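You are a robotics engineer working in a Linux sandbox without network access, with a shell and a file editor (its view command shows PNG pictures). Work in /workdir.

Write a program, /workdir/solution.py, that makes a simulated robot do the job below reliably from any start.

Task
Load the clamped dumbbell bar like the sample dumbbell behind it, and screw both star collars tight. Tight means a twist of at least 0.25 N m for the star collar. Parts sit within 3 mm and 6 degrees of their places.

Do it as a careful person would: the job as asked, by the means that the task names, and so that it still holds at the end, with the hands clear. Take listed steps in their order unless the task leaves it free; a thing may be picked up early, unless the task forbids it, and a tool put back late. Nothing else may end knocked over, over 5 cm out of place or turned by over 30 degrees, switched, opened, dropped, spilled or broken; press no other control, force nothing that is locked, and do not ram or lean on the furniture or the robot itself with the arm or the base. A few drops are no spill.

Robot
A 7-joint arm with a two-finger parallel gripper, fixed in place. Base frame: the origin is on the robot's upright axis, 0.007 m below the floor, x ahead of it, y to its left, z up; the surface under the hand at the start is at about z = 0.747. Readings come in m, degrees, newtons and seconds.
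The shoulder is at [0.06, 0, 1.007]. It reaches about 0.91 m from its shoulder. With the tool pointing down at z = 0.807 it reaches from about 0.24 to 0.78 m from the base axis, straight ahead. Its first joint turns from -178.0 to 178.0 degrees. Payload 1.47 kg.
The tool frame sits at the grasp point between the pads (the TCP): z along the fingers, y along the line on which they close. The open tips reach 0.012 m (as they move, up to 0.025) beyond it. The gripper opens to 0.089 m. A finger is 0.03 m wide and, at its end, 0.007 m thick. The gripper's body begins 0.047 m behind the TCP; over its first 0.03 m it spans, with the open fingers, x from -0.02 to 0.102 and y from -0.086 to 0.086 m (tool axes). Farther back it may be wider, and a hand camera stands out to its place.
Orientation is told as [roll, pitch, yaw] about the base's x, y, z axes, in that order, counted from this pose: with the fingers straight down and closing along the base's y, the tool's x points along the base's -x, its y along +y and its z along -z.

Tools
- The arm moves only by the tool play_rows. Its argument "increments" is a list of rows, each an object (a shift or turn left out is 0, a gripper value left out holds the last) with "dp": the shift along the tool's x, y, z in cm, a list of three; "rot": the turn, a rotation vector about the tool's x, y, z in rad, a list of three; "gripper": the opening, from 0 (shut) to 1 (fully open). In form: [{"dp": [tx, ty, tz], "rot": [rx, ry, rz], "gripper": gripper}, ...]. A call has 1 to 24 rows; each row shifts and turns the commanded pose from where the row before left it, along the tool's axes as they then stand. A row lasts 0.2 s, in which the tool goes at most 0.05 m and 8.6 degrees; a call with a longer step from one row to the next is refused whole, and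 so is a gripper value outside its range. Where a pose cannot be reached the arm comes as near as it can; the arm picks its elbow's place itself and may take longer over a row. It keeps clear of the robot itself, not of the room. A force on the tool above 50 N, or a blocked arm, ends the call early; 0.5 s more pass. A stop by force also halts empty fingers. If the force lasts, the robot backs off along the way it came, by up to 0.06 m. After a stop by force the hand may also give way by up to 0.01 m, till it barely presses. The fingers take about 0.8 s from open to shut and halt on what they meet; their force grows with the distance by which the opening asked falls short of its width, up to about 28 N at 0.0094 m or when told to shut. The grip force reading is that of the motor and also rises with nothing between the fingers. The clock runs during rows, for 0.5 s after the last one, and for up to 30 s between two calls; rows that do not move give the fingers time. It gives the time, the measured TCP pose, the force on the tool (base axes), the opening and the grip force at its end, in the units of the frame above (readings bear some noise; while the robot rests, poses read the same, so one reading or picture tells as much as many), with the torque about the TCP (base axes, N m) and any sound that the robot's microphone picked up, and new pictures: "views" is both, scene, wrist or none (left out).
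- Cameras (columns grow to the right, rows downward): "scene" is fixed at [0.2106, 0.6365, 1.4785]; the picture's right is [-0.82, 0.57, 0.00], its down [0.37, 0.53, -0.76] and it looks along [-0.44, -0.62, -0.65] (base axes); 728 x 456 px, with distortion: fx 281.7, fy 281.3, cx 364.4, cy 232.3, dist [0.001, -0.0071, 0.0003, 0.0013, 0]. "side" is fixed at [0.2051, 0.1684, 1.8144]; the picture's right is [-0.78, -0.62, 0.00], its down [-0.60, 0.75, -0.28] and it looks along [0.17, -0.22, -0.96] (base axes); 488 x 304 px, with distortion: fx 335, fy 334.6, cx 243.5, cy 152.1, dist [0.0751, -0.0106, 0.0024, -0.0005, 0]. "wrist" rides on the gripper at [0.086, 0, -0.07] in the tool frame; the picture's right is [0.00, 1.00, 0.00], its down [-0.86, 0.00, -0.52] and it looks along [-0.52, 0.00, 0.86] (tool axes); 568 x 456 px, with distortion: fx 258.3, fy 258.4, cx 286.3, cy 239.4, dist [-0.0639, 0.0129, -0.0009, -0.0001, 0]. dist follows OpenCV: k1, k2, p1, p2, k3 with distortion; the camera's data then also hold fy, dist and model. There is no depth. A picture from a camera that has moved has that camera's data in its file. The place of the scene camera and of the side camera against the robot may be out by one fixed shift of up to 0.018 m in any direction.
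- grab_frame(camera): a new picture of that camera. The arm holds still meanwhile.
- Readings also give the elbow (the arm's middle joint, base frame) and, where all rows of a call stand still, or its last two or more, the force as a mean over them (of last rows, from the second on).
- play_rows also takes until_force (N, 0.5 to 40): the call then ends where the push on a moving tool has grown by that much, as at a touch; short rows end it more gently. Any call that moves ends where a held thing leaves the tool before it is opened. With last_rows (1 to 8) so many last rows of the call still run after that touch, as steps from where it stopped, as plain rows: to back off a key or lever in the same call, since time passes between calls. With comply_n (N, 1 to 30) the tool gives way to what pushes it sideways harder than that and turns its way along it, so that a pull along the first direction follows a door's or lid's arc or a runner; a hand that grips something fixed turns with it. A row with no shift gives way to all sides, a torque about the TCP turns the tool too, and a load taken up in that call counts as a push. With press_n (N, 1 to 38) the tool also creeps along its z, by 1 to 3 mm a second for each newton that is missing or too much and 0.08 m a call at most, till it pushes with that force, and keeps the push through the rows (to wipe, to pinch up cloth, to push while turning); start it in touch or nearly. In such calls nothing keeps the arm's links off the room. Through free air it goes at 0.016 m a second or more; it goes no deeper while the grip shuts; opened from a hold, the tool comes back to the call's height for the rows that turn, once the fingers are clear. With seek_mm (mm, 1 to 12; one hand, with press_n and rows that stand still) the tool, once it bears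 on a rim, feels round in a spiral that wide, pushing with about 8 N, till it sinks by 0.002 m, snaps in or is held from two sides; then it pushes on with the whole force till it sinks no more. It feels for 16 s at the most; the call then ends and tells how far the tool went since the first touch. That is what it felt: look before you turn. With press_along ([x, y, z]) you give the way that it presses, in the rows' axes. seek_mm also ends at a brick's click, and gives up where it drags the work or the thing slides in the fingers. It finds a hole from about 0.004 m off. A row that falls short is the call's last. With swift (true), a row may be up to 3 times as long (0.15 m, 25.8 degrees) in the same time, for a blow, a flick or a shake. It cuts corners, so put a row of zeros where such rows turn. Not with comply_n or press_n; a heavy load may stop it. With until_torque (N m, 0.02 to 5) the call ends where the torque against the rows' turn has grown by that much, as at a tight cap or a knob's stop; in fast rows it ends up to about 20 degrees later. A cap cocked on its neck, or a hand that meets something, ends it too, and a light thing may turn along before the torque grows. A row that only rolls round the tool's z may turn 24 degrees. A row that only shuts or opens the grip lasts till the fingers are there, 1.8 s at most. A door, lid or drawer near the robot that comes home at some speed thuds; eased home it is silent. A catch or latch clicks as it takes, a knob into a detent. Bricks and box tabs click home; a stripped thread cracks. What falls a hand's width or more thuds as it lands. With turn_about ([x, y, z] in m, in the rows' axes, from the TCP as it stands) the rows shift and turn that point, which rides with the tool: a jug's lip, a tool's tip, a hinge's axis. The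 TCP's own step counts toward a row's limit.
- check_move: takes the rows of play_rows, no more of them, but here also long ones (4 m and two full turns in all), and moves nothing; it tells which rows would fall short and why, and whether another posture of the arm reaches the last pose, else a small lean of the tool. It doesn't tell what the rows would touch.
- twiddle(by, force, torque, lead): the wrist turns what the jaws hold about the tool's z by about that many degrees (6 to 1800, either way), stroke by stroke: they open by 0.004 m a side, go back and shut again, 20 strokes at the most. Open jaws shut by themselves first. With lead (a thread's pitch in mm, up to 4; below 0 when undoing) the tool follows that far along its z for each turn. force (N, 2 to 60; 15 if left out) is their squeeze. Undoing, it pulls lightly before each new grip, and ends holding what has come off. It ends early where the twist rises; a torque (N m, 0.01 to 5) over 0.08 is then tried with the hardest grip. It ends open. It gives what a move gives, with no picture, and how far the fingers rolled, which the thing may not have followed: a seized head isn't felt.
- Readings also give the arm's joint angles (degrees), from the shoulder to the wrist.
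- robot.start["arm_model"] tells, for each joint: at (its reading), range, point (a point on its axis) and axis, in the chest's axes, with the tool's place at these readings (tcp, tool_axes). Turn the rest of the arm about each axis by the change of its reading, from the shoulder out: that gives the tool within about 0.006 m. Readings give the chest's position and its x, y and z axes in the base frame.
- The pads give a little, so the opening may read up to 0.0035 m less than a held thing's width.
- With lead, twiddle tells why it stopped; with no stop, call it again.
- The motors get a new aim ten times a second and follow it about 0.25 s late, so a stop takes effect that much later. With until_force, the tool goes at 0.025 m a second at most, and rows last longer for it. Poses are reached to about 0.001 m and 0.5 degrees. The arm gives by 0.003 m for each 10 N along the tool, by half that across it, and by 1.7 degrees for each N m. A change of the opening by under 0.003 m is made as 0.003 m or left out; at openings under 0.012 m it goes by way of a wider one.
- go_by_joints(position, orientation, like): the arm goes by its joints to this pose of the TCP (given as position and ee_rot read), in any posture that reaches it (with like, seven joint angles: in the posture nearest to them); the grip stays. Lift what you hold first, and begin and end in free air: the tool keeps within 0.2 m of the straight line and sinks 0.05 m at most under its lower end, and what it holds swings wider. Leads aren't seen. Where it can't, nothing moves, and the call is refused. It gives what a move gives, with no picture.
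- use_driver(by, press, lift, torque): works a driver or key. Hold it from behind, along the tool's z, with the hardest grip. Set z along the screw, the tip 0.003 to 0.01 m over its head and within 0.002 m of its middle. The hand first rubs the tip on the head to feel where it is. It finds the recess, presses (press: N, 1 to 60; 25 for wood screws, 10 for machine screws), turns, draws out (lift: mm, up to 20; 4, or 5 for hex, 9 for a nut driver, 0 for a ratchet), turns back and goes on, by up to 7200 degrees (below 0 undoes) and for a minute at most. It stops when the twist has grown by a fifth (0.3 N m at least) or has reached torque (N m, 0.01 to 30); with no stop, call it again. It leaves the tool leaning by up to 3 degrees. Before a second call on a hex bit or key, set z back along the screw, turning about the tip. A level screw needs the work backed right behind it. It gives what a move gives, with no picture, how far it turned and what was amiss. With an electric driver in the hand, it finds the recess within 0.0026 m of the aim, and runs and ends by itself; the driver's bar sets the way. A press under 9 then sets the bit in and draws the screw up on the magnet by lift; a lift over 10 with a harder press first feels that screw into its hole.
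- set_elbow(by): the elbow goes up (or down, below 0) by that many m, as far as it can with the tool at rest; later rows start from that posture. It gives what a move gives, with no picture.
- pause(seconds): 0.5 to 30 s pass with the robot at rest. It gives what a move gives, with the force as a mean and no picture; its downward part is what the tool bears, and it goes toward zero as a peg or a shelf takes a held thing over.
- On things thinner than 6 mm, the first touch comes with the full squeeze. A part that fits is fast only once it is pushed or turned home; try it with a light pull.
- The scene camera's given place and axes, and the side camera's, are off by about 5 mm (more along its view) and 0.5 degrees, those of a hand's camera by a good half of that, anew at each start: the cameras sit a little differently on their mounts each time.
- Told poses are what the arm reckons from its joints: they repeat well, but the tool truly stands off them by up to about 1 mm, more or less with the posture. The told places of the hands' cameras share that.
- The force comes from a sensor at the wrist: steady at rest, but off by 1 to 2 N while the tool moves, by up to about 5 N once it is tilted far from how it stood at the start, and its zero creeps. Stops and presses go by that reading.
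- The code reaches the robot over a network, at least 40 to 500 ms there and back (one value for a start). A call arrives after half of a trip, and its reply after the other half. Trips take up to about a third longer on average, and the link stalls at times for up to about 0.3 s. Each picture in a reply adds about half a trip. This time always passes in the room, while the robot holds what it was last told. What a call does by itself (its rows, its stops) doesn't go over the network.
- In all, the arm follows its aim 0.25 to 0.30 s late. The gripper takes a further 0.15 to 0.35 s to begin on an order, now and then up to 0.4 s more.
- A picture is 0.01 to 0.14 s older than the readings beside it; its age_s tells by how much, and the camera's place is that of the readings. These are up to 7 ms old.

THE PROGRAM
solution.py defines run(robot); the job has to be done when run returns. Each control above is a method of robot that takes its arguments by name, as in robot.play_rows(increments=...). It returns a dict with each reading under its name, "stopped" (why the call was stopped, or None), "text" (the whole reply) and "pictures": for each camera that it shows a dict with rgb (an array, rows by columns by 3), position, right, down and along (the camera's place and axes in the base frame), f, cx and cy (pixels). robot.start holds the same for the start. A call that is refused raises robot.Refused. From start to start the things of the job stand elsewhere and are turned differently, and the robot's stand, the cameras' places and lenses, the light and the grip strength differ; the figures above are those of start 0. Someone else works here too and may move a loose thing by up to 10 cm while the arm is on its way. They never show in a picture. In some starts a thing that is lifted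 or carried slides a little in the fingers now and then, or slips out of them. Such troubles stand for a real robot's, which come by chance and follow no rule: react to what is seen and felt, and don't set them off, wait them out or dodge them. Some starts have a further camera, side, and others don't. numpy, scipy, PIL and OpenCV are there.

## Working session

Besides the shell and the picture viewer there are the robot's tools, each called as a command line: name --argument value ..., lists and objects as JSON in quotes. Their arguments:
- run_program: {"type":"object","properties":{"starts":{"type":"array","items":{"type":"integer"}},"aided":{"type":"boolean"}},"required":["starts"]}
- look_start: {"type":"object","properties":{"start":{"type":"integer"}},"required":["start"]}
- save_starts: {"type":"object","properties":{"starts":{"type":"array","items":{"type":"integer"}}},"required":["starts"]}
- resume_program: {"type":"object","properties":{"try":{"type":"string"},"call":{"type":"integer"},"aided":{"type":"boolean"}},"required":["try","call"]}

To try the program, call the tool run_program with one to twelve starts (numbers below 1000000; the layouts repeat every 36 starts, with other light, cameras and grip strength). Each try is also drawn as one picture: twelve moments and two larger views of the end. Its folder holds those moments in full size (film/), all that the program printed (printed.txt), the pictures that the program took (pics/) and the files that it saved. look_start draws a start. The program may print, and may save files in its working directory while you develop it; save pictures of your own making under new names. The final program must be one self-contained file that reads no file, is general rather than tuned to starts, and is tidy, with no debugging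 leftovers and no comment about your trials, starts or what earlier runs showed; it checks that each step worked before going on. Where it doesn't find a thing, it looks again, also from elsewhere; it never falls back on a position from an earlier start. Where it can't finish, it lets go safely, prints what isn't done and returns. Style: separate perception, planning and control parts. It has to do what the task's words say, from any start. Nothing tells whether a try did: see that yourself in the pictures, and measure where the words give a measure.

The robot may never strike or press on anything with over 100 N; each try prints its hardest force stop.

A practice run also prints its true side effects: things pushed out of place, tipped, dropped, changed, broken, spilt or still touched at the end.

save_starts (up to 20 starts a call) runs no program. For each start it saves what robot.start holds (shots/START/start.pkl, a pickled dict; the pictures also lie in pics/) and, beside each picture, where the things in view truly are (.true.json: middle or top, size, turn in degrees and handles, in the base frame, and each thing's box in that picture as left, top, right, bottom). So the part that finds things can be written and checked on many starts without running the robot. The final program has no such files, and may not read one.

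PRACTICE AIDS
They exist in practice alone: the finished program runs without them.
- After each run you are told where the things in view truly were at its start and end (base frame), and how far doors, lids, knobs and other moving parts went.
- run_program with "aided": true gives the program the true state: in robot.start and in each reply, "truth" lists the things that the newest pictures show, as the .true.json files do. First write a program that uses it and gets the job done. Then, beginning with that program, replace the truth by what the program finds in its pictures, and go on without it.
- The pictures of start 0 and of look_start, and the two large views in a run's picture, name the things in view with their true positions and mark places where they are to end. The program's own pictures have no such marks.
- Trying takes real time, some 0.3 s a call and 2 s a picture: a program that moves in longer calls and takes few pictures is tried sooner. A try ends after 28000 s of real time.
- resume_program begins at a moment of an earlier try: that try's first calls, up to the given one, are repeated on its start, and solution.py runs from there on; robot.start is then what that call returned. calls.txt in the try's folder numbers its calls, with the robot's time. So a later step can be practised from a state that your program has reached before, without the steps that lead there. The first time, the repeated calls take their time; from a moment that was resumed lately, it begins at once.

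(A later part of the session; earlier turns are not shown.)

View /workdir/tmp/m0.png

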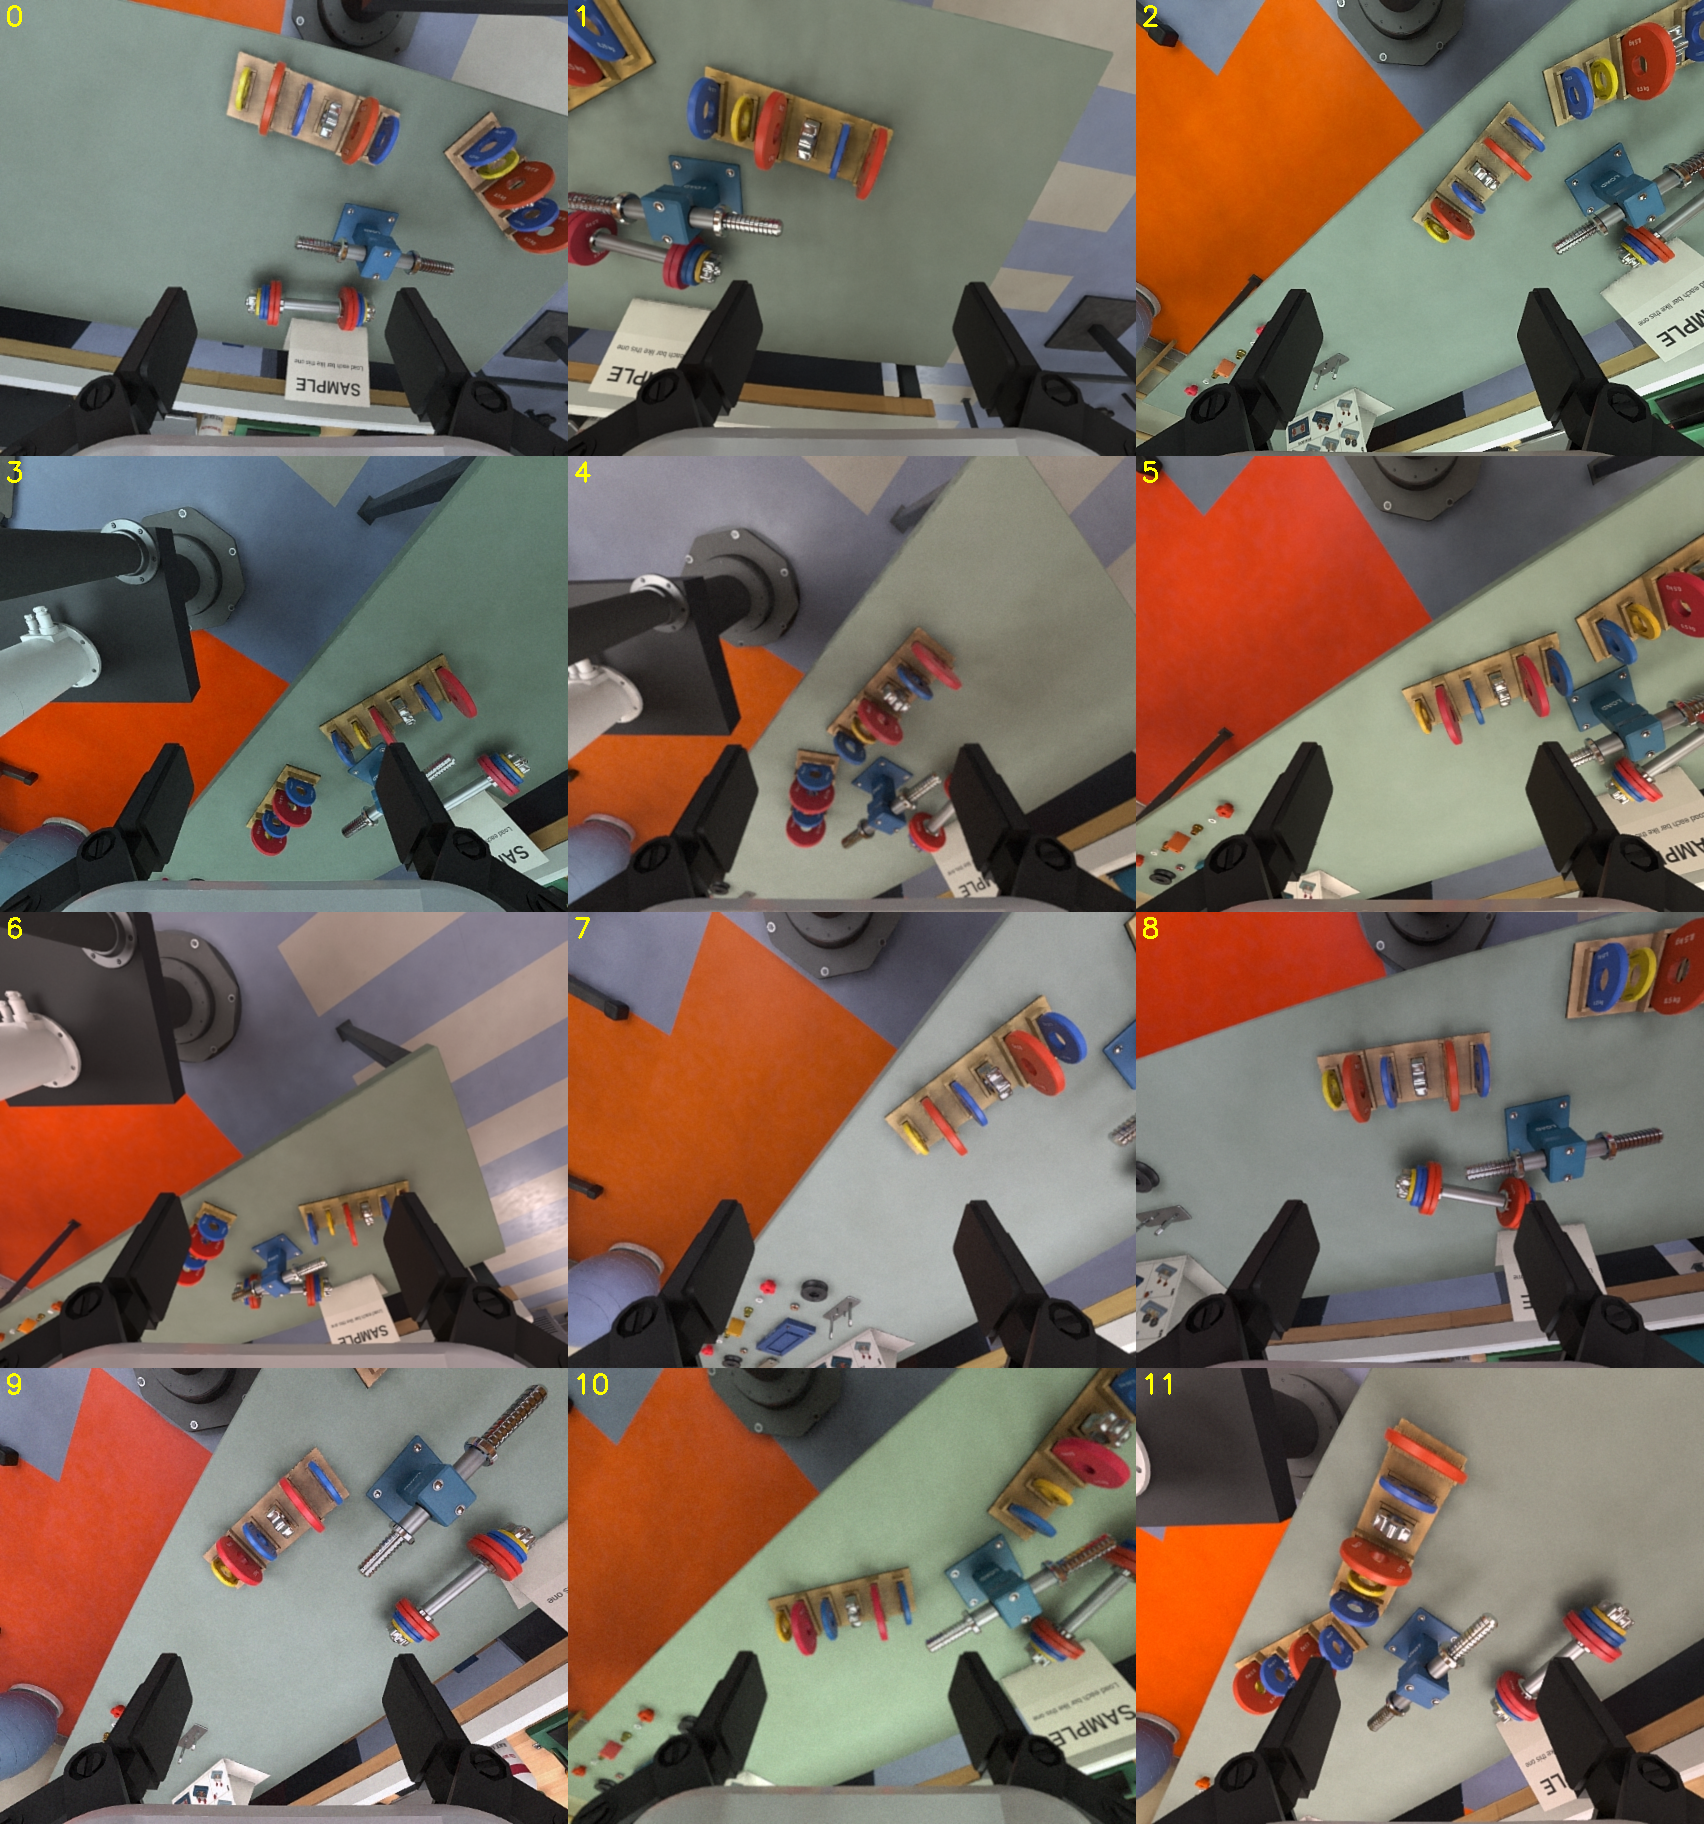

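View /workdir/tmp/m1.png

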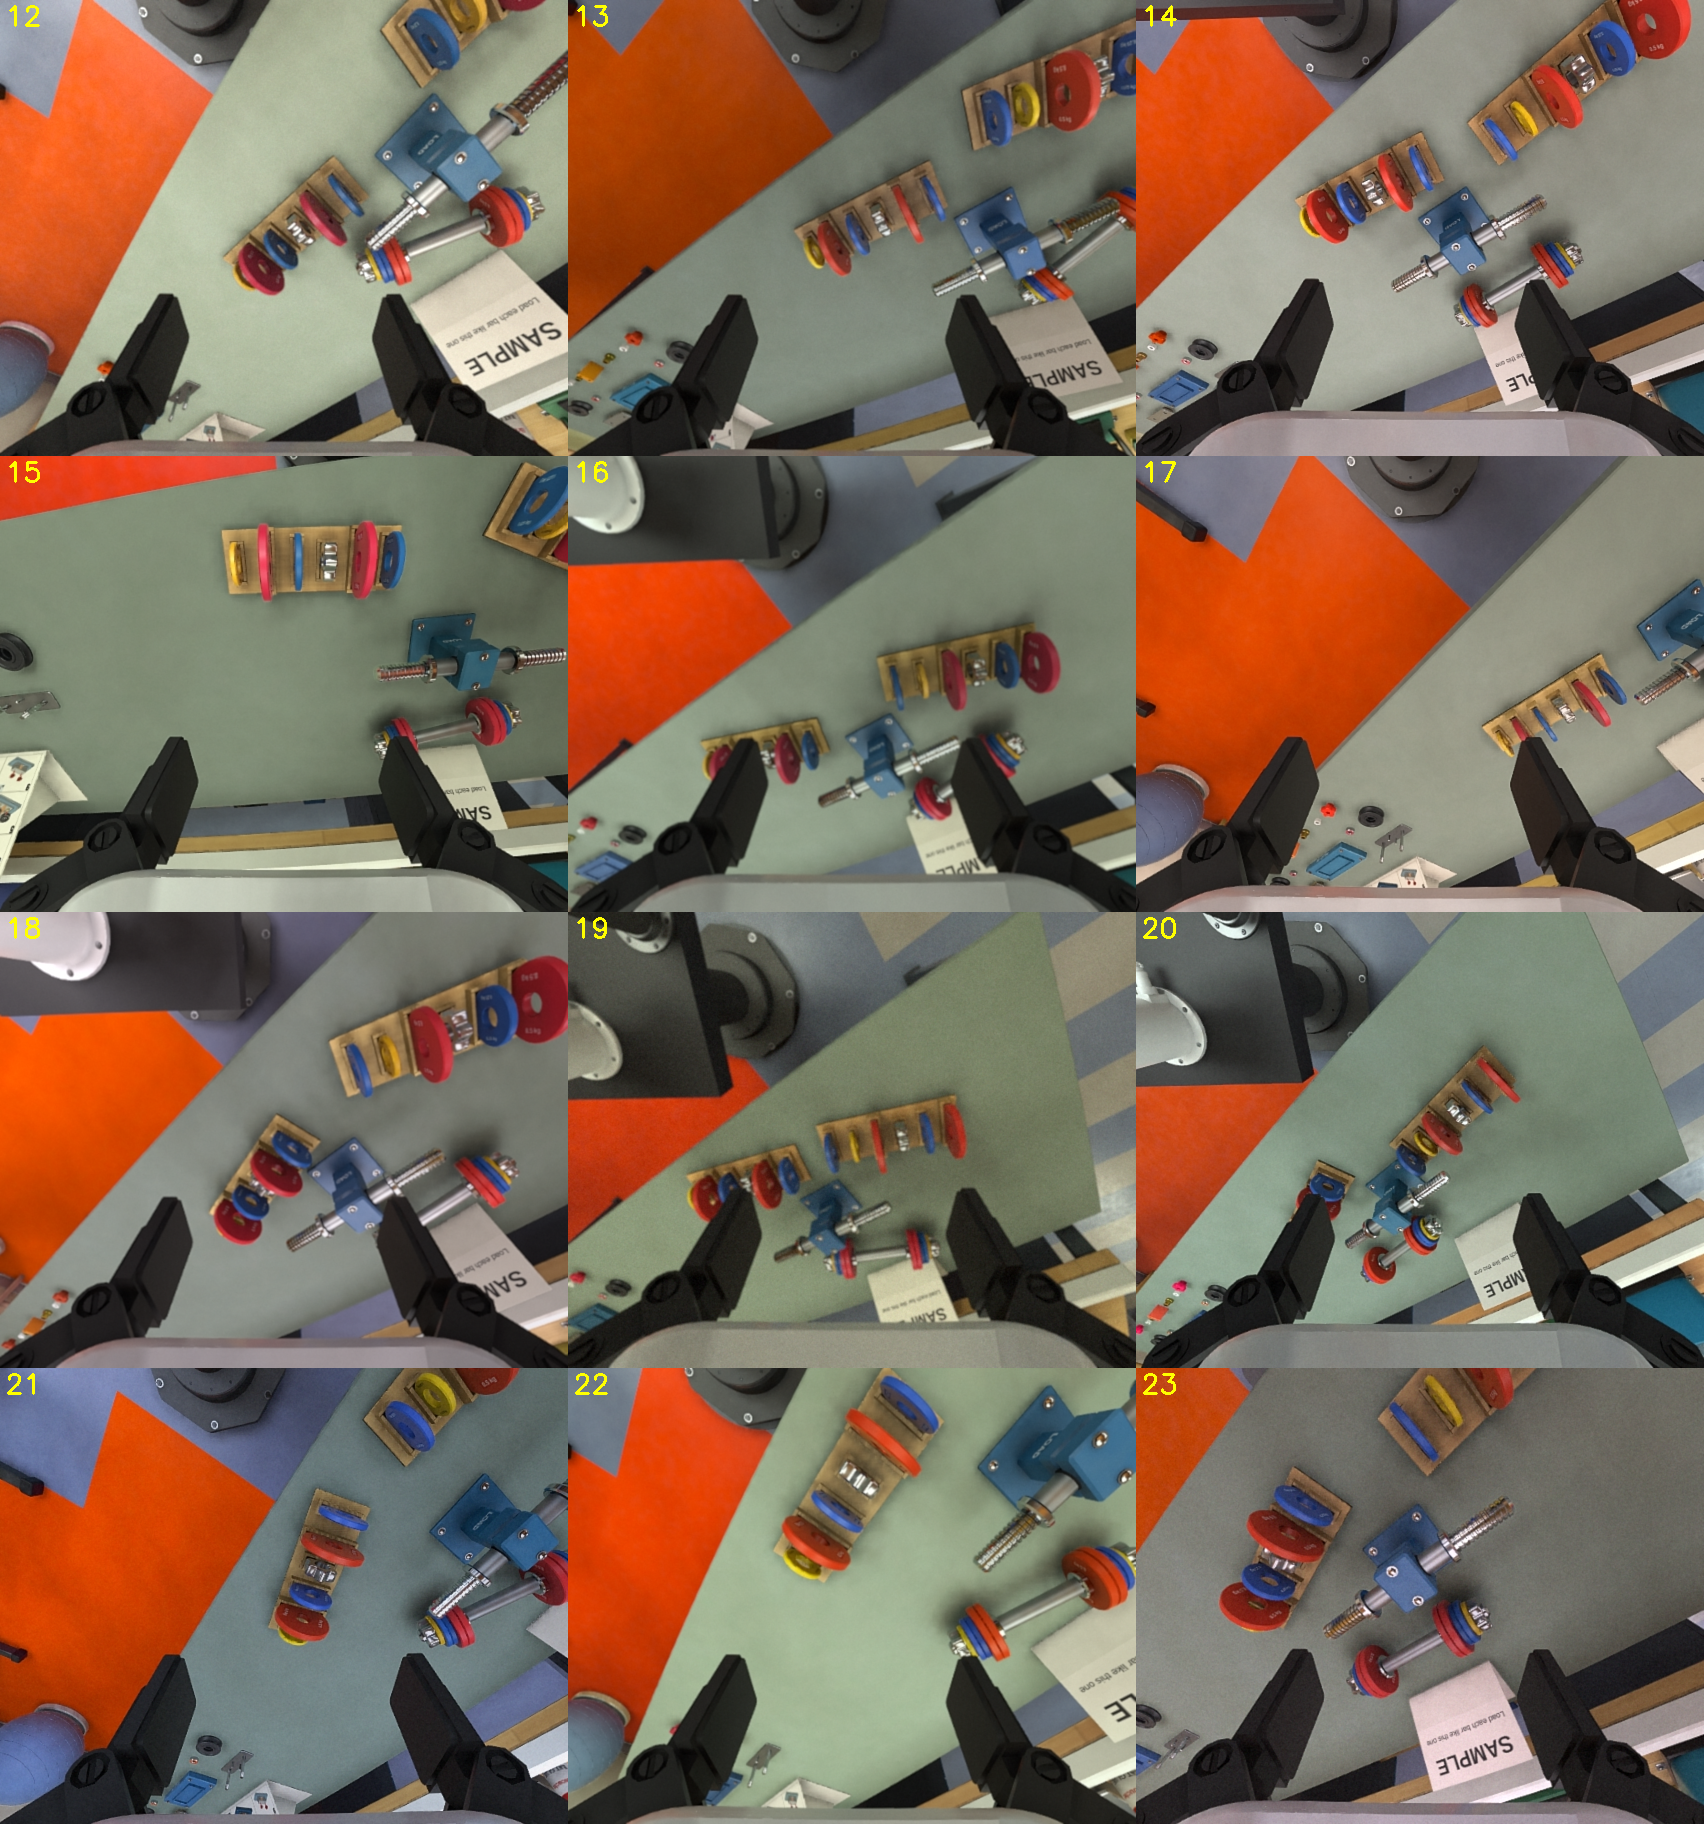

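View /workdir/tmp/m2.png

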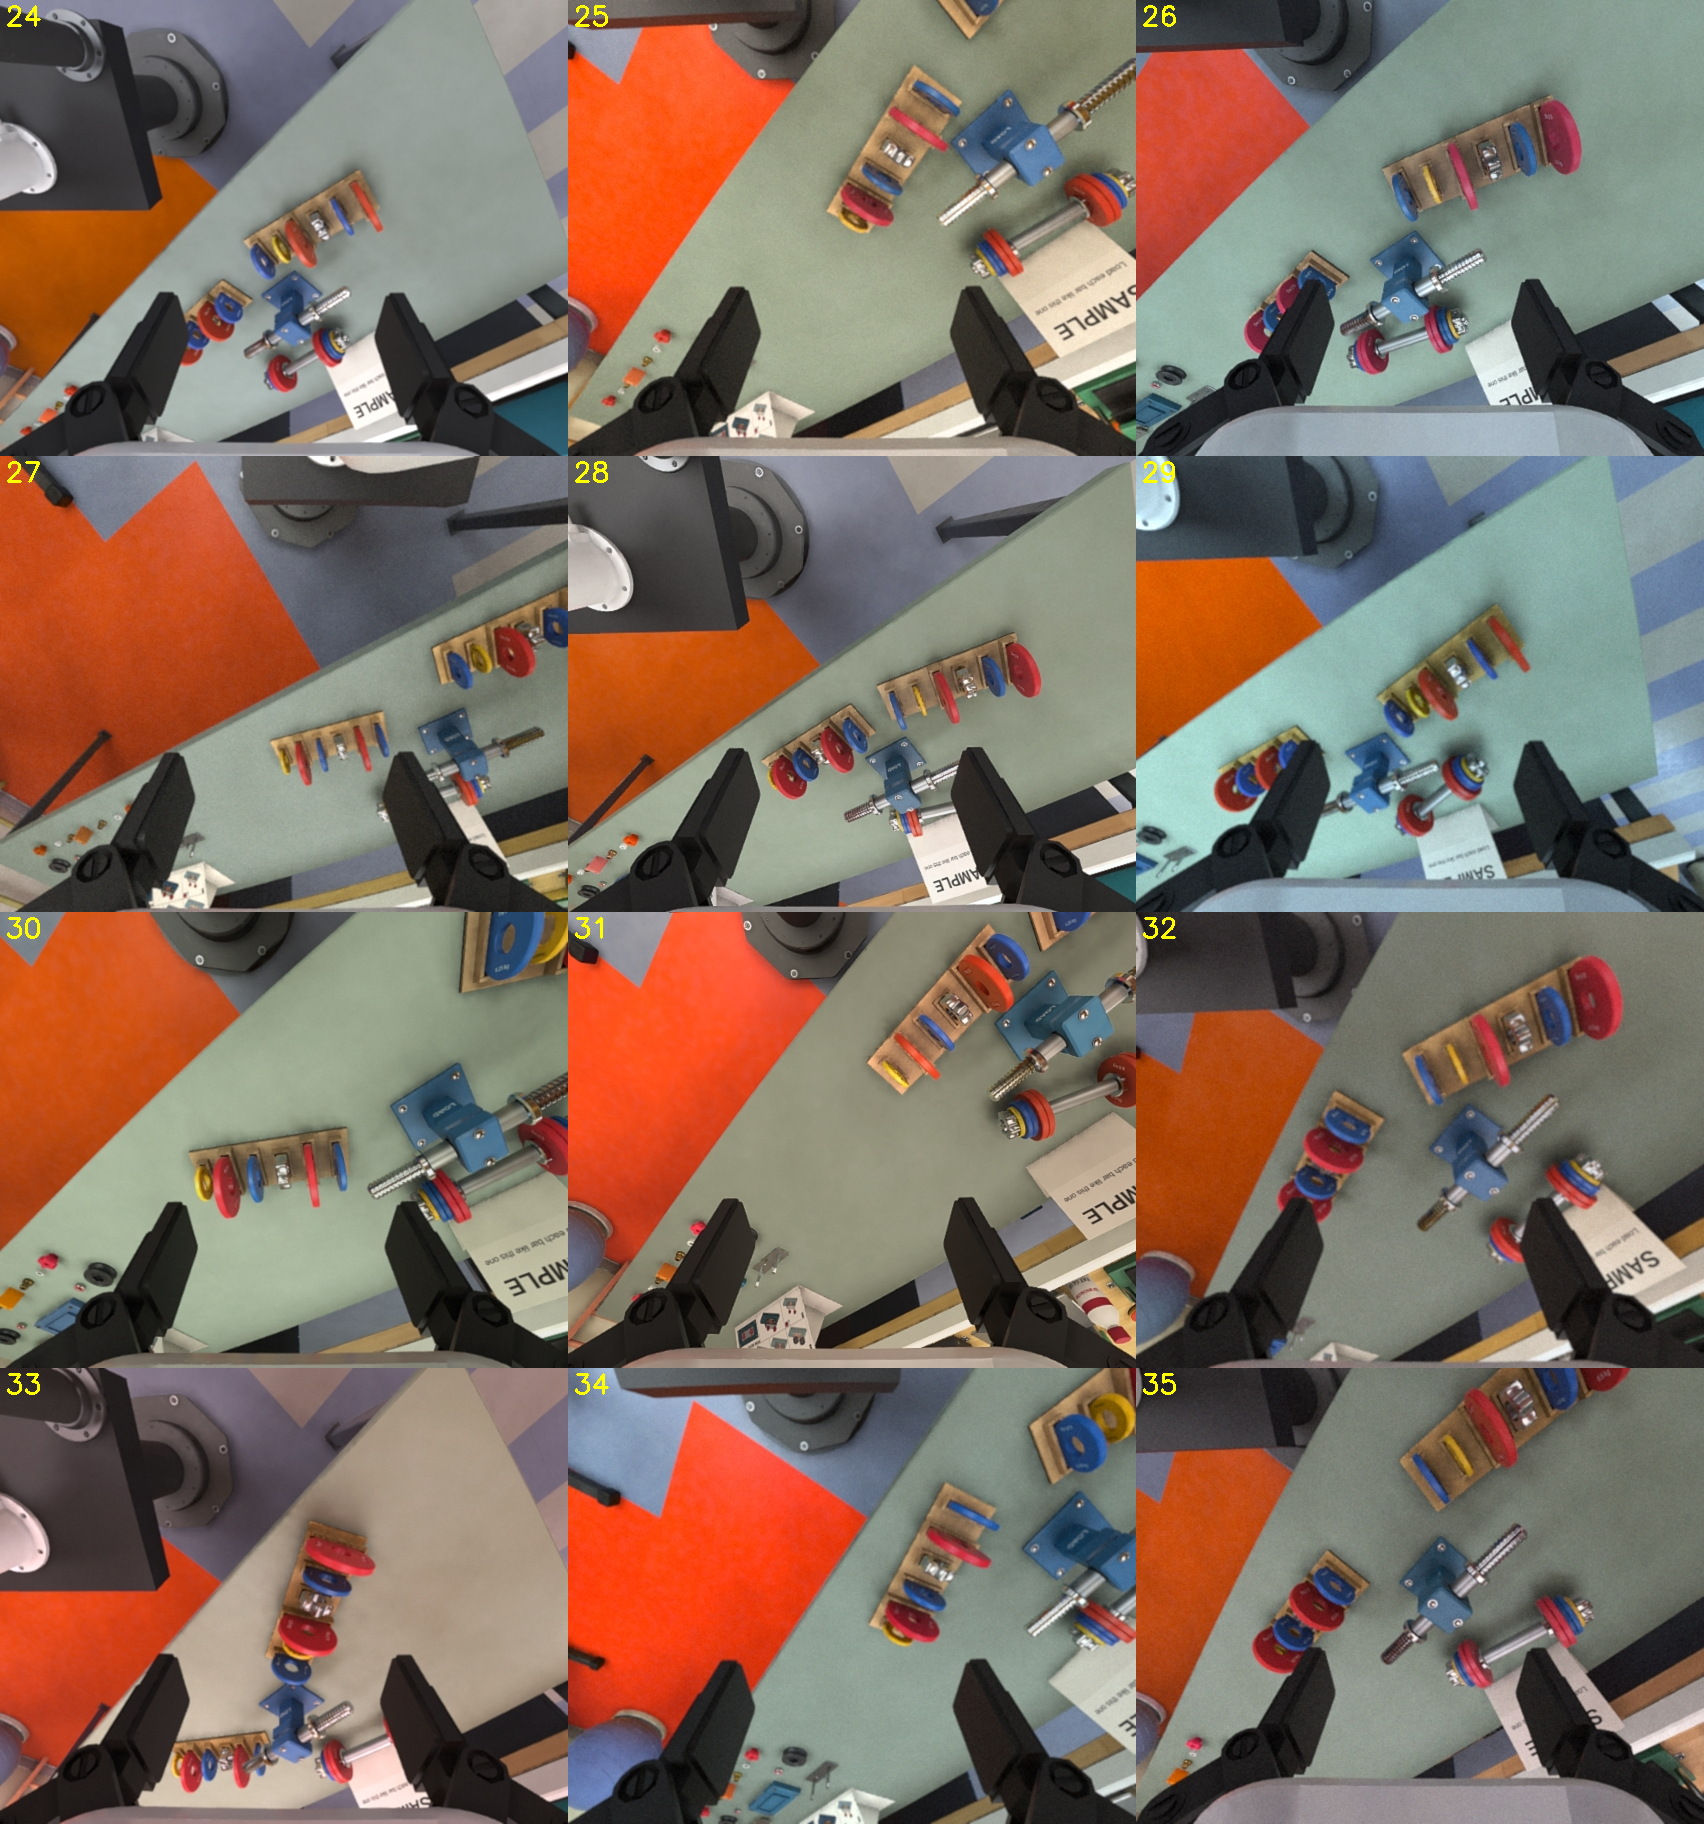

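```bash
cd /workdir; cat > tmp/tr.py <<'E'
import json, numpy as np
for i in range(36):
    T={}
    for c in ['scene','wrist','side']:
        for t in json.load(open(f'shots/{i}/pics/000_{c}.true.json'))['things']:
            T[(t['name'],tuple(t['centre']))]=t
    names=sorted(set((t['name'],tuple(t['size'])) for t in T.values()))
    if i==0: n0=names; print(names)
    print(i,len(T),[n for n in names if n not in n0],[(t['centre'],t['yaw'],t['foot_top_z']) for t in T.values() if 'collar' in t['name']])
E
python3 tmp/tr.py
```

```text
[('blue weight plate', (0.074, 0.074, 0.009)), ('red weight plate', (0.096, 0.096, 0.011)), ('slotted plate holder', (0.264, 0.091, 0.025)), ('star collar', (0.056, 0.05, 0.018)), ('yellow weight plate', (0.058, 0.058, 0.008))]
0 13 [] [([0.438, 0.168, 0.783], -131.0, [0.755, 0.811]), ([0.317, -0.186, 0.783], -107.0, [0.755, 0.811])]
1 13 [] [([0.451, 0.187, 0.78], -107.0, [0.752, 0.808]), ([0.35, -0.133, 0.78], -68.0, [0.752, 0.808])]
2 13 [] [([0.249, 0.414, 0.781], -62.0, [0.753, 0.809]), ([0.436, 0.178, 0.781], -36.0, [0.753, 0.809])]
3 13 [] [([0.158, 0.62, 0.785], -52.0, [0.757, 0.813]), ([0.442, 0.398, 0.785], -24.0, [0.757, 0.813])]
4 13 [] [([0.053, 0.544, 0.772], -37.0, [0.744, 0.8]), ([0.318, 0.373, 0.772], -10.0, [0.744, 0.8])]
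5 13 [] [([0.343, 0.401, 0.777], -51.0, [0.749, 0.805]), ([0.509, 0.145, 0.777], -65.0, [0.749, 0.805])]
6 12 [] [([0.428, 0.619, 0.767], -72.0, [0.739, 0.795]), ([0.534, 0.208, 0.767], -30.0, [0.739, 0.795])]
7 13 [] [([0.129, 0.535, 0.781], -40.0, [0.753, 0.809]), ([0.398, 0.274, 0.781], -47.0, [0.753, 0.809])]
8 14 [('sample dumbbell', (0.288, 0.094, 0.094))] [([0.265, 0.341, 0.768], -82.0, [0.74, 0.796]), ([0.409, -0.019, 0.768], -81.0, [0.74, 0.796])]
9 13 [] [([0.091, 0.507, 0.774], -45.0, [0.746, 0.802]), ([0.41, 0.306, 0.774], -47.0, [0.746, 0.802])]
10 13 [] [([0.251, 0.594, 0.777], -29.0, [0.749, 0.805]), ([0.528, 0.27, 0.777], -74.0, [0.749, 0.805])]
11 14 [('sample dumbbell', (0.288, 0.094, 0.094))] [([0.16, 0.383, 0.778], -28.0, [0.75, 0.806]), ([0.395, 0.202, 0.778], -59.0, [0.75, 0.806])]
12 14 [('sample dumbbell', (0.288, 0.094, 0.094))] [([0.159, 0.532, 0.781], -43.0, [0.753, 0.809]), ([0.501, 0.302, 0.781], -44.0, [0.753, 0.809])]
13 13 [] [([0.269, 0.427, 0.784], -66.0, [0.756, 0.812]), ([0.48, 0.16, 0.784], -60.0, [0.756, 0.812])]
14 14 [] [([0.245, 0.552, 0.772], -47.0, [0.744, 0.8]), ([0.417, 0.256, 0.772], -62.0, [0.744, 0.8])]
15 13 [] [([0.373, 0.258, 0.775], -105.0, [0.747, 0.803]), ([0.414, -0.141, 0.775], -87.0, [0.747, 0.803])]
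16 13 [] [([0.324, 0.536, 0.774], -76.0, [0.746, 0.802]), ([0.514, 0.167, 0.774], -75.0, [0.746, 0.802])]
17 12 [] [([0.172, 0.619, 0.771], -32.0, [0.743, 0.799]), ([0.591, 0.313, 0.771], -49.0, [0.743, 0.799])]
18 14 [] [([0.183, 0.497, 0.777], -66.0, [0.749, 0.805]), ([0.431, 0.239, 0.777], -32.0, [0.749, 0.805])]
19 13 [] [([0.228, 0.55, 0.776], -76.0, [0.748, 0.804]), ([0.337, 0.251, 0.776], -71.0, [0.748, 0.804])]
20 13 [] [([0.21, 0.508, 0.779], -41.0, [0.751, 0.807]), ([0.451, 0.191, 0.779], -30.0, [0.751, 0.807])]
21 13 [] [([0.18, 0.468, 0.777], -38.0, [0.749, 0.805]), ([0.477, 0.287, 0.777], -16.0, [0.749, 0.805])]
22 14 [('sample dumbbell', (0.288, 0.094, 0.094))] [([0.057, 0.634, 0.767], -49.0, [0.739, 0.795]), ([0.354, 0.343, 0.767], -34.0, [0.739, 0.795])]
23 15 [('sample dumbbell', (0.288, 0.094, 0.094))] [([0.195, 0.452, 0.776], -46.0, [0.748, 0.804]), ([0.434, 0.163, 0.776], -35.0, [0.748, 0.804])]
24 13 [] [([0.181, 0.547, 0.774], -55.0, [0.746, 0.802]), ([0.446, 0.294, 0.774], -43.0, [0.746, 0.802])]
25 13 [] [([0.051, 0.518, 0.783], -40.0, [0.755, 0.811]), ([0.346, 0.36, 0.783], -30.0, [0.755, 0.811])]
26 13 [] [([0.311, 0.491, 0.784], -66.0, [0.756, 0.812]), ([0.594, 0.139, 0.784], -44.0, [0.756, 0.812])]
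27 12 [] [([0.363, 0.371, 0.785], -61.0, [0.757, 0.813]), ([0.62, 0.055, 0.785], -70.0, [0.757, 0.813])]
28 13 [] [([0.252, 0.622, 0.774], -66.0, [0.746, 0.802]), ([0.416, 0.351, 0.774], -52.0, [0.746, 0.802])]
29 13 [] [([0.334, 0.453, 0.784], -49.0, [0.756, 0.812]), ([0.565, 0.062, 0.784], -58.0, [0.756, 0.812])]
30 14 [('sample dumbbell', (0.288, 0.094, 0.094))] [([0.229, 0.567, 0.776], -77.0, [0.748, 0.804]), ([0.558, 0.203, 0.776], -79.0, [0.748, 0.804])]
31 13 [] [([0.098, 0.554, 0.779], -52.0, [0.751, 0.807]), ([0.309, 0.328, 0.779], -39.0, [0.751, 0.807])]
32 14 [] [([0.192, 0.545, 0.778], -62.0, [0.75, 0.806]), ([0.396, 0.256, 0.778], -32.0, [0.75, 0.806])]
33 13 [] [([0.163, 0.484, 0.781], -15.0, [0.753, 0.809]), ([0.616, 0.29, 0.781], -75.0, [0.753, 0.809])]
34 13 [] [([0.142, 0.538, 0.773], -50.0, [0.745, 0.801]), ([0.394, 0.288, 0.773], -21.0, [0.745, 0.801])]
35 15 [('sample dumbbell', (0.288, 0.094, 0.094))] [([0.123, 0.535, 0.772], -51.0, [0.744, 0.8]), ([0.425, 0.217, 0.772], -43.0, [0.744, 0.8])]
```

look_start --start 23

```text
time_s: 0.0
position: [0.39, 0.3646, 1.0591]
ee_rot: [0.0, 0.0, 0.0]
wrist_force: [0.0, 0.0, 0.0]
torque: [0.0, 0.0, 0.0]
width: 0.0888
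finger_force: 0.0
joint angles: [47.5, 2.4, 0.3, 99.0, 0.0, 78.6, -132.2]
elbow: [0.1043, 0.0479, 1.298]
chest position: [-0.0002, 0.0, 1.007]
chest axes: [[1.0, 0.0003, 0.0], [-0.0003, 1.0, 0.0], [0.0, 0.0, 1.0]]
pictures: runs/003_start23/pics/000_scene.png, runs/003_start23/pics/000_wrist.png, runs/003_start23/pics/000_side.png
```

```bash
cd /workdir; python3 - <<'E'
import json
for i in [23,35,8,11,12,22,30]:
    T={}
    for c in ['scene','wrist','side']:
        for t in json.load(open(f'shots/{i}/pics/000_{c}.true.json'))['things']:
            T[(t['name'],tuple(t['centre']))]=t
    for t in T.values():
        if i==23 or 'sample' in t['name']: print(i,t)
E
python3 - <<'E'
import cv2,numpy as np
ims=[]
for i in [23,14,30,35]:
    ims.append(cv2.imread(f'/workdir/shots/{i}/pics/000_scene.png'))
cv2.imwrite('/workdir/tmp/a.png',np.vstack([np.hstack(ims[:2]),np.hstack(ims[2:])]))
E
```

```text
23 {'name': 'red weight plate', 'centre': [0.225, 0.42, 0.795], 'size': [0.096, 0.096, 0.011], 'yaw': 43.0, 'tilt': 90, 'foot_top_z': [0.742, 0.849], 'box': [291, 141, 297, 169]}
23 {'name': 'red weight plate', 'centre': [0.135, 0.516, 0.795], 'size': [0.096, 0.096, 0.011], 'yaw': 43.0, 'tilt': 90, 'foot_top_z': [0.742, 0.849], 'box': [329, 144, 338, 172]}
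23 {'name': 'blue weight plate', 'centre': [0.285, 0.356, 0.785], 'size': [0.074, 0.074, 0.009], 'yaw': 43.0, 'tilt': 90, 'foot_top_z': [0.743, 0.826], 'box': [266, 143, 270, 162]}
23 {'name': 'blue weight plate', 'centre': [0.165, 0.484, 0.785], 'size': [0.074, 0.074, 0.009], 'yaw': 43.0, 'tilt': 90, 'foot_top_z': [0.743, 0.826], 'box': [316, 147, 323, 169]}
23 {'name': 'yellow weight plate', 'centre': [0.255, 0.388, 0.777], 'size': [0.058, 0.058, 0.008], 'yaw': 43.0, 'tilt': 90, 'foot_top_z': [0.744, 0.809], 'box': [278, 147, 282, 164]}
23 {'name': 'red weight plate', 'centre': [0.398, 0.189, 0.795], 'size': [0.096, 0.096, 0.011], 'yaw': 53.0, 'tilt': 90, 'foot_top_z': [0.742, 0.849], 'box': [208, 125, 214, 153]}
23 {'name': 'red weight plate', 'centre': [0.504, 0.11, 0.795], 'size': [0.096, 0.096, 0.011], 'yaw': 53.0, 'tilt': 90, 'foot_top_z': [0.742, 0.849], 'box': [168, 129, 176, 157]}
23 {'name': 'blue weight plate', 'centre': [0.363, 0.215, 0.785], 'size': [0.074, 0.074, 0.009], 'yaw': 53.0, 'tilt': 90, 'foot_top_z': [0.743, 0.826], 'box': [221, 128, 226, 150]}
23 {'name': 'blue weight plate', 'centre': [0.469, 0.136, 0.785], 'size': [0.074, 0.074, 0.009], 'yaw': 53.0, 'tilt': 90, 'foot_top_z': [0.743, 0.826], 'box': [183, 132, 189, 154]}
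23 {'name': 'yellow weight plate', 'centre': [0.54, 0.084, 0.777], 'size': [0.058, 0.058, 0.008], 'yaw': 53.0, 'tilt': 90, 'foot_top_z': [0.744, 0.809], 'box': [158, 137, 164, 154]}
23 {'name': 'star collar', 'centre': [0.195, 0.452, 0.776], 'size': [0.056, 0.05, 0.018], 'yaw': -46.0, 'tilt': 90, 'foot_top_z': [0.748, 0.804], 'box': [302, 150, 310, 166]}
23 {'name': 'star collar', 'centre': [0.434, 0.163, 0.776], 'size': [0.056, 0.05, 0.018], 'yaw': -35.0, 'tilt': 90, 'foot_top_z': [0.748, 0.804], 'box': [195, 134, 202, 151]}
23 {'name': 'sample dumbbell', 'centre': [0.599, 0.35, 0.787], 'size': [0.288, 0.094, 0.094], 'yaw': -54.0, 'tilt': 0, 'foot_top_z': [0.74, 0.834], 'box': [153, 194, 240, 235]}
23 {'name': 'slotted plate holder', 'centre': [0.21, 0.436, 0.753], 'size': [0.264, 0.091, 0.025], 'yaw': -47.0, 'tilt': 0, 'foot_top_z': [0.74, 0.765], 'box': [262, 145, 336, 175]}
23 {'name': 'slotted plate holder', 'centre': [0.451, 0.149, 0.753], 'size': [0.264, 0.091, 0.025], 'yaw': -37.0, 'tilt': 0, 'foot_top_z': [0.74, 0.765], 'box': [156, 130, 231, 162]}
35 {'name': 'sample dumbbell', 'centre': [0.477, 0.589, 0.783], 'size': [0.288, 0.094, 0.094], 'yaw': -53.0, 'tilt': 0, 'foot_top_z': [0.736, 0.83], 'box': [217, 210, 305, 246]}
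8 {'name': 'sample dumbbell', 'centre': [0.625, 0.077, 0.78], 'size': [0.288, 0.094, 0.094], 'yaw': -103.0, 'tilt': 0, 'foot_top_z': [0.732, 0.827], 'box': [127, 154, 180, 227]}
11 {'name': 'sample dumbbell', 'centre': [0.394, 0.643, 0.789], 'size': [0.288, 0.094, 0.094], 'yaw': -32.0, 'tilt': 0, 'foot_top_z': [0.742, 0.836], 'box': [249, 34, 312, 88]}
12 {'name': 'sample dumbbell', 'centre': [0.508, 0.526, 0.793], 'size': [0.288, 0.094, 0.094], 'yaw': -63.0, 'tilt': 0, 'foot_top_z': [0.745, 0.84], 'box': [253, 194, 327, 239]}
22 {'name': 'sample dumbbell', 'centre': [0.523, 0.616, 0.778], 'size': [0.288, 0.094, 0.094], 'yaw': -54.0, 'tilt': 0, 'foot_top_z': [0.731, 0.825], 'box': [211, 72, 290, 101]}
30 {'name': 'sample dumbbell', 'centre': [0.552, 0.545, 0.787], 'size': [0.288, 0.094, 0.094], 'yaw': -54.0, 'tilt': 0, 'foot_top_z': [0.74, 0.834], 'box': [295, 122, 332, 199]}
```

View /workdir/tmp/a.png

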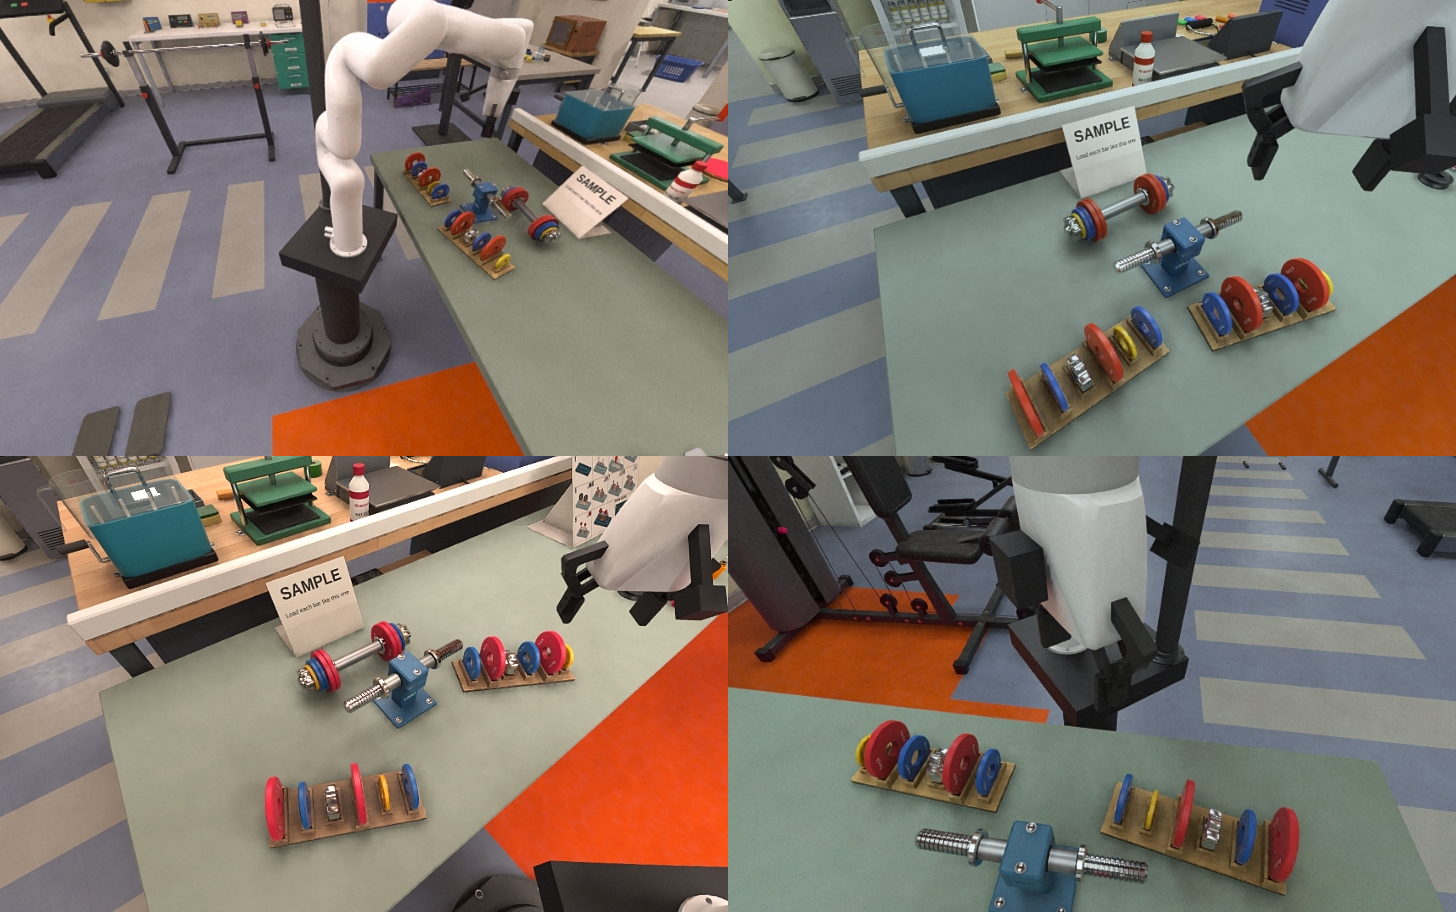

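```bash
cd /workdir; mkdir -p dev; cat > dev/lib0.py <<'E'
import numpy as np, cv2, pickle
from scipy.spatial.transform import Rotation as Rot
R0=np.diag([-1.,1.,-1.])
def pose_of(r):
    return np.array(r['position'],float), Rot.from_euler('xyz',r['ee_rot'],degrees=True).as_matrix()@R0
def euler_of(R):
    return Rot.from_matrix(R@R0.T).as_euler('xyz',degrees=True).tolist()
def unit(v):
    v=np.array(v,float); return v/np.linalg.norm(v)
def frame(z,y):
    z=unit(z); y=np.array(y,float); y=unit(y-z*(y@z)); return np.column_stack([np.cross(y,z),y,z])
def rz(d): return Rot.from_euler('z',d,degrees=True).as_matrix()
def rv(a,d): return Rot.from_rotvec(unit(a)*np.radians(d)).as_matrix()
CAMP=np.array([0.086,0,-0.07]); CAMA=unit([-0.5165,0,0.8563])
class Arm:
    def __init__(s,robot):
        s.robot=robot; s.r=robot.start; s.p,s.R=pose_of(s.r); s.shots=[]
    def rows(s,p,R,step=0.04,ang=8.0,g=None):
        p=np.array(p,float)
        w=Rot.from_matrix(s.R.T@R).as_rotvec()
        n=max(1,int(np.ceil(max(np.linalg.norm(p-s.p)/step,np.degrees(np.linalg.norm(w))/ang))))
        out=[];Rc=s.R.copy()
        for i in range(n):
            row={'dp':(100*Rc.T@(p-s.p)/n).tolist(),'rot':(w/n).tolist()}
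            if g is not None: row['gripper']=g
            out.append(row); Rc=Rc@Rot.from_rotvec(w/n).as_matrix()
        return out
    def take(s,r):
        s.r=r; s.p,s.R=pose_of(r); return r
    def move(s,p,R=None,step=0.04,ang=8.0,g=None,**k):
        R=s.R if R is None else R
        rows=s.rows(p,R,step,ang,g)
        for i in range(0,len(rows),24):
            r=s.take(s.robot.play_rows(increments=rows[i:i+24],**k))
            if r['stopped']: print('STOP',r['stopped']); break
        print('t=%.1f'%r['time_s'],'err mm',np.round(1000*(s.p-p),1),'deg',np.round(np.degrees(Rot.from_matrix(R.T@s.R).as_rotvec()),2),'F',r['wrist_force'],'T',r['torque'],'w',r['width'],r['joint angles'])
        return r
    def grip(s,g):
        r=s.take(s.robot.play_rows(increments=[{'gripper':g}]))
        print('grip',g,'t',r['time_s'],'w',r['width'],'ff',r['finger_force'],'F',r['wrist_force'],'T',r['torque'])
        return r
    def shot(s,name,cam='wrist'):
        r=s.robot.grab_frame(camera=cam)
        d=dict(r['pictures'][cam]); d['tool']=(s.p.copy(),s.R.copy()); d['truth']=r.get('truth'); d['width']=s.r['width']
        pickle.dump(d,open(name+'.pkl','wb'))
        return d
    def look(s,target,R,dist):
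        return s.move(np.array(target)-R@(CAMP+CAMA*dist),R)
E
cat > dev/e1.py <<'E'
def run(robot):
    a=Arm(robot)
    print(robot.start.keys()); print(robot.start.get('truth'))
    print([m for m in dir(robot) if not m.startswith('_')])
    c=np.array([0.455,0.355,0.87])
    for i,(yaw,tilt,d) in enumerate([(40,0,0.3),(40,30,0.3),(40,-20,0.28)]):
        R=rz(yaw)@rv([0,1,0],tilt)@R0
        r=a.look(c,R,d); a.shot('bar%d'%i)
    print(r['text'])
    R=rz(36)@rv([0,1,0],15)@R0
    a.look([0.599,0.35,0.787],R,0.3); a.shot('sample')
    R=rz(53)@rv([0,1,0],30)@R0
    a.look([0.434,0.163,0.776],R,0.3); a.shot('h1')
    a.look([0.434,0.163,0.776],R,0.21); a.shot('h2')
    R=rz(53)@R0
    a.move([0.434,0.163,0.88],R,g=0.4); a.shot('h3')
    r=robot.grab_frame(camera='scene'); print(r.keys(), r['text'])
E
cat dev/lib0.py dev/e1.py > solution.py
```

```text
(no output)
```

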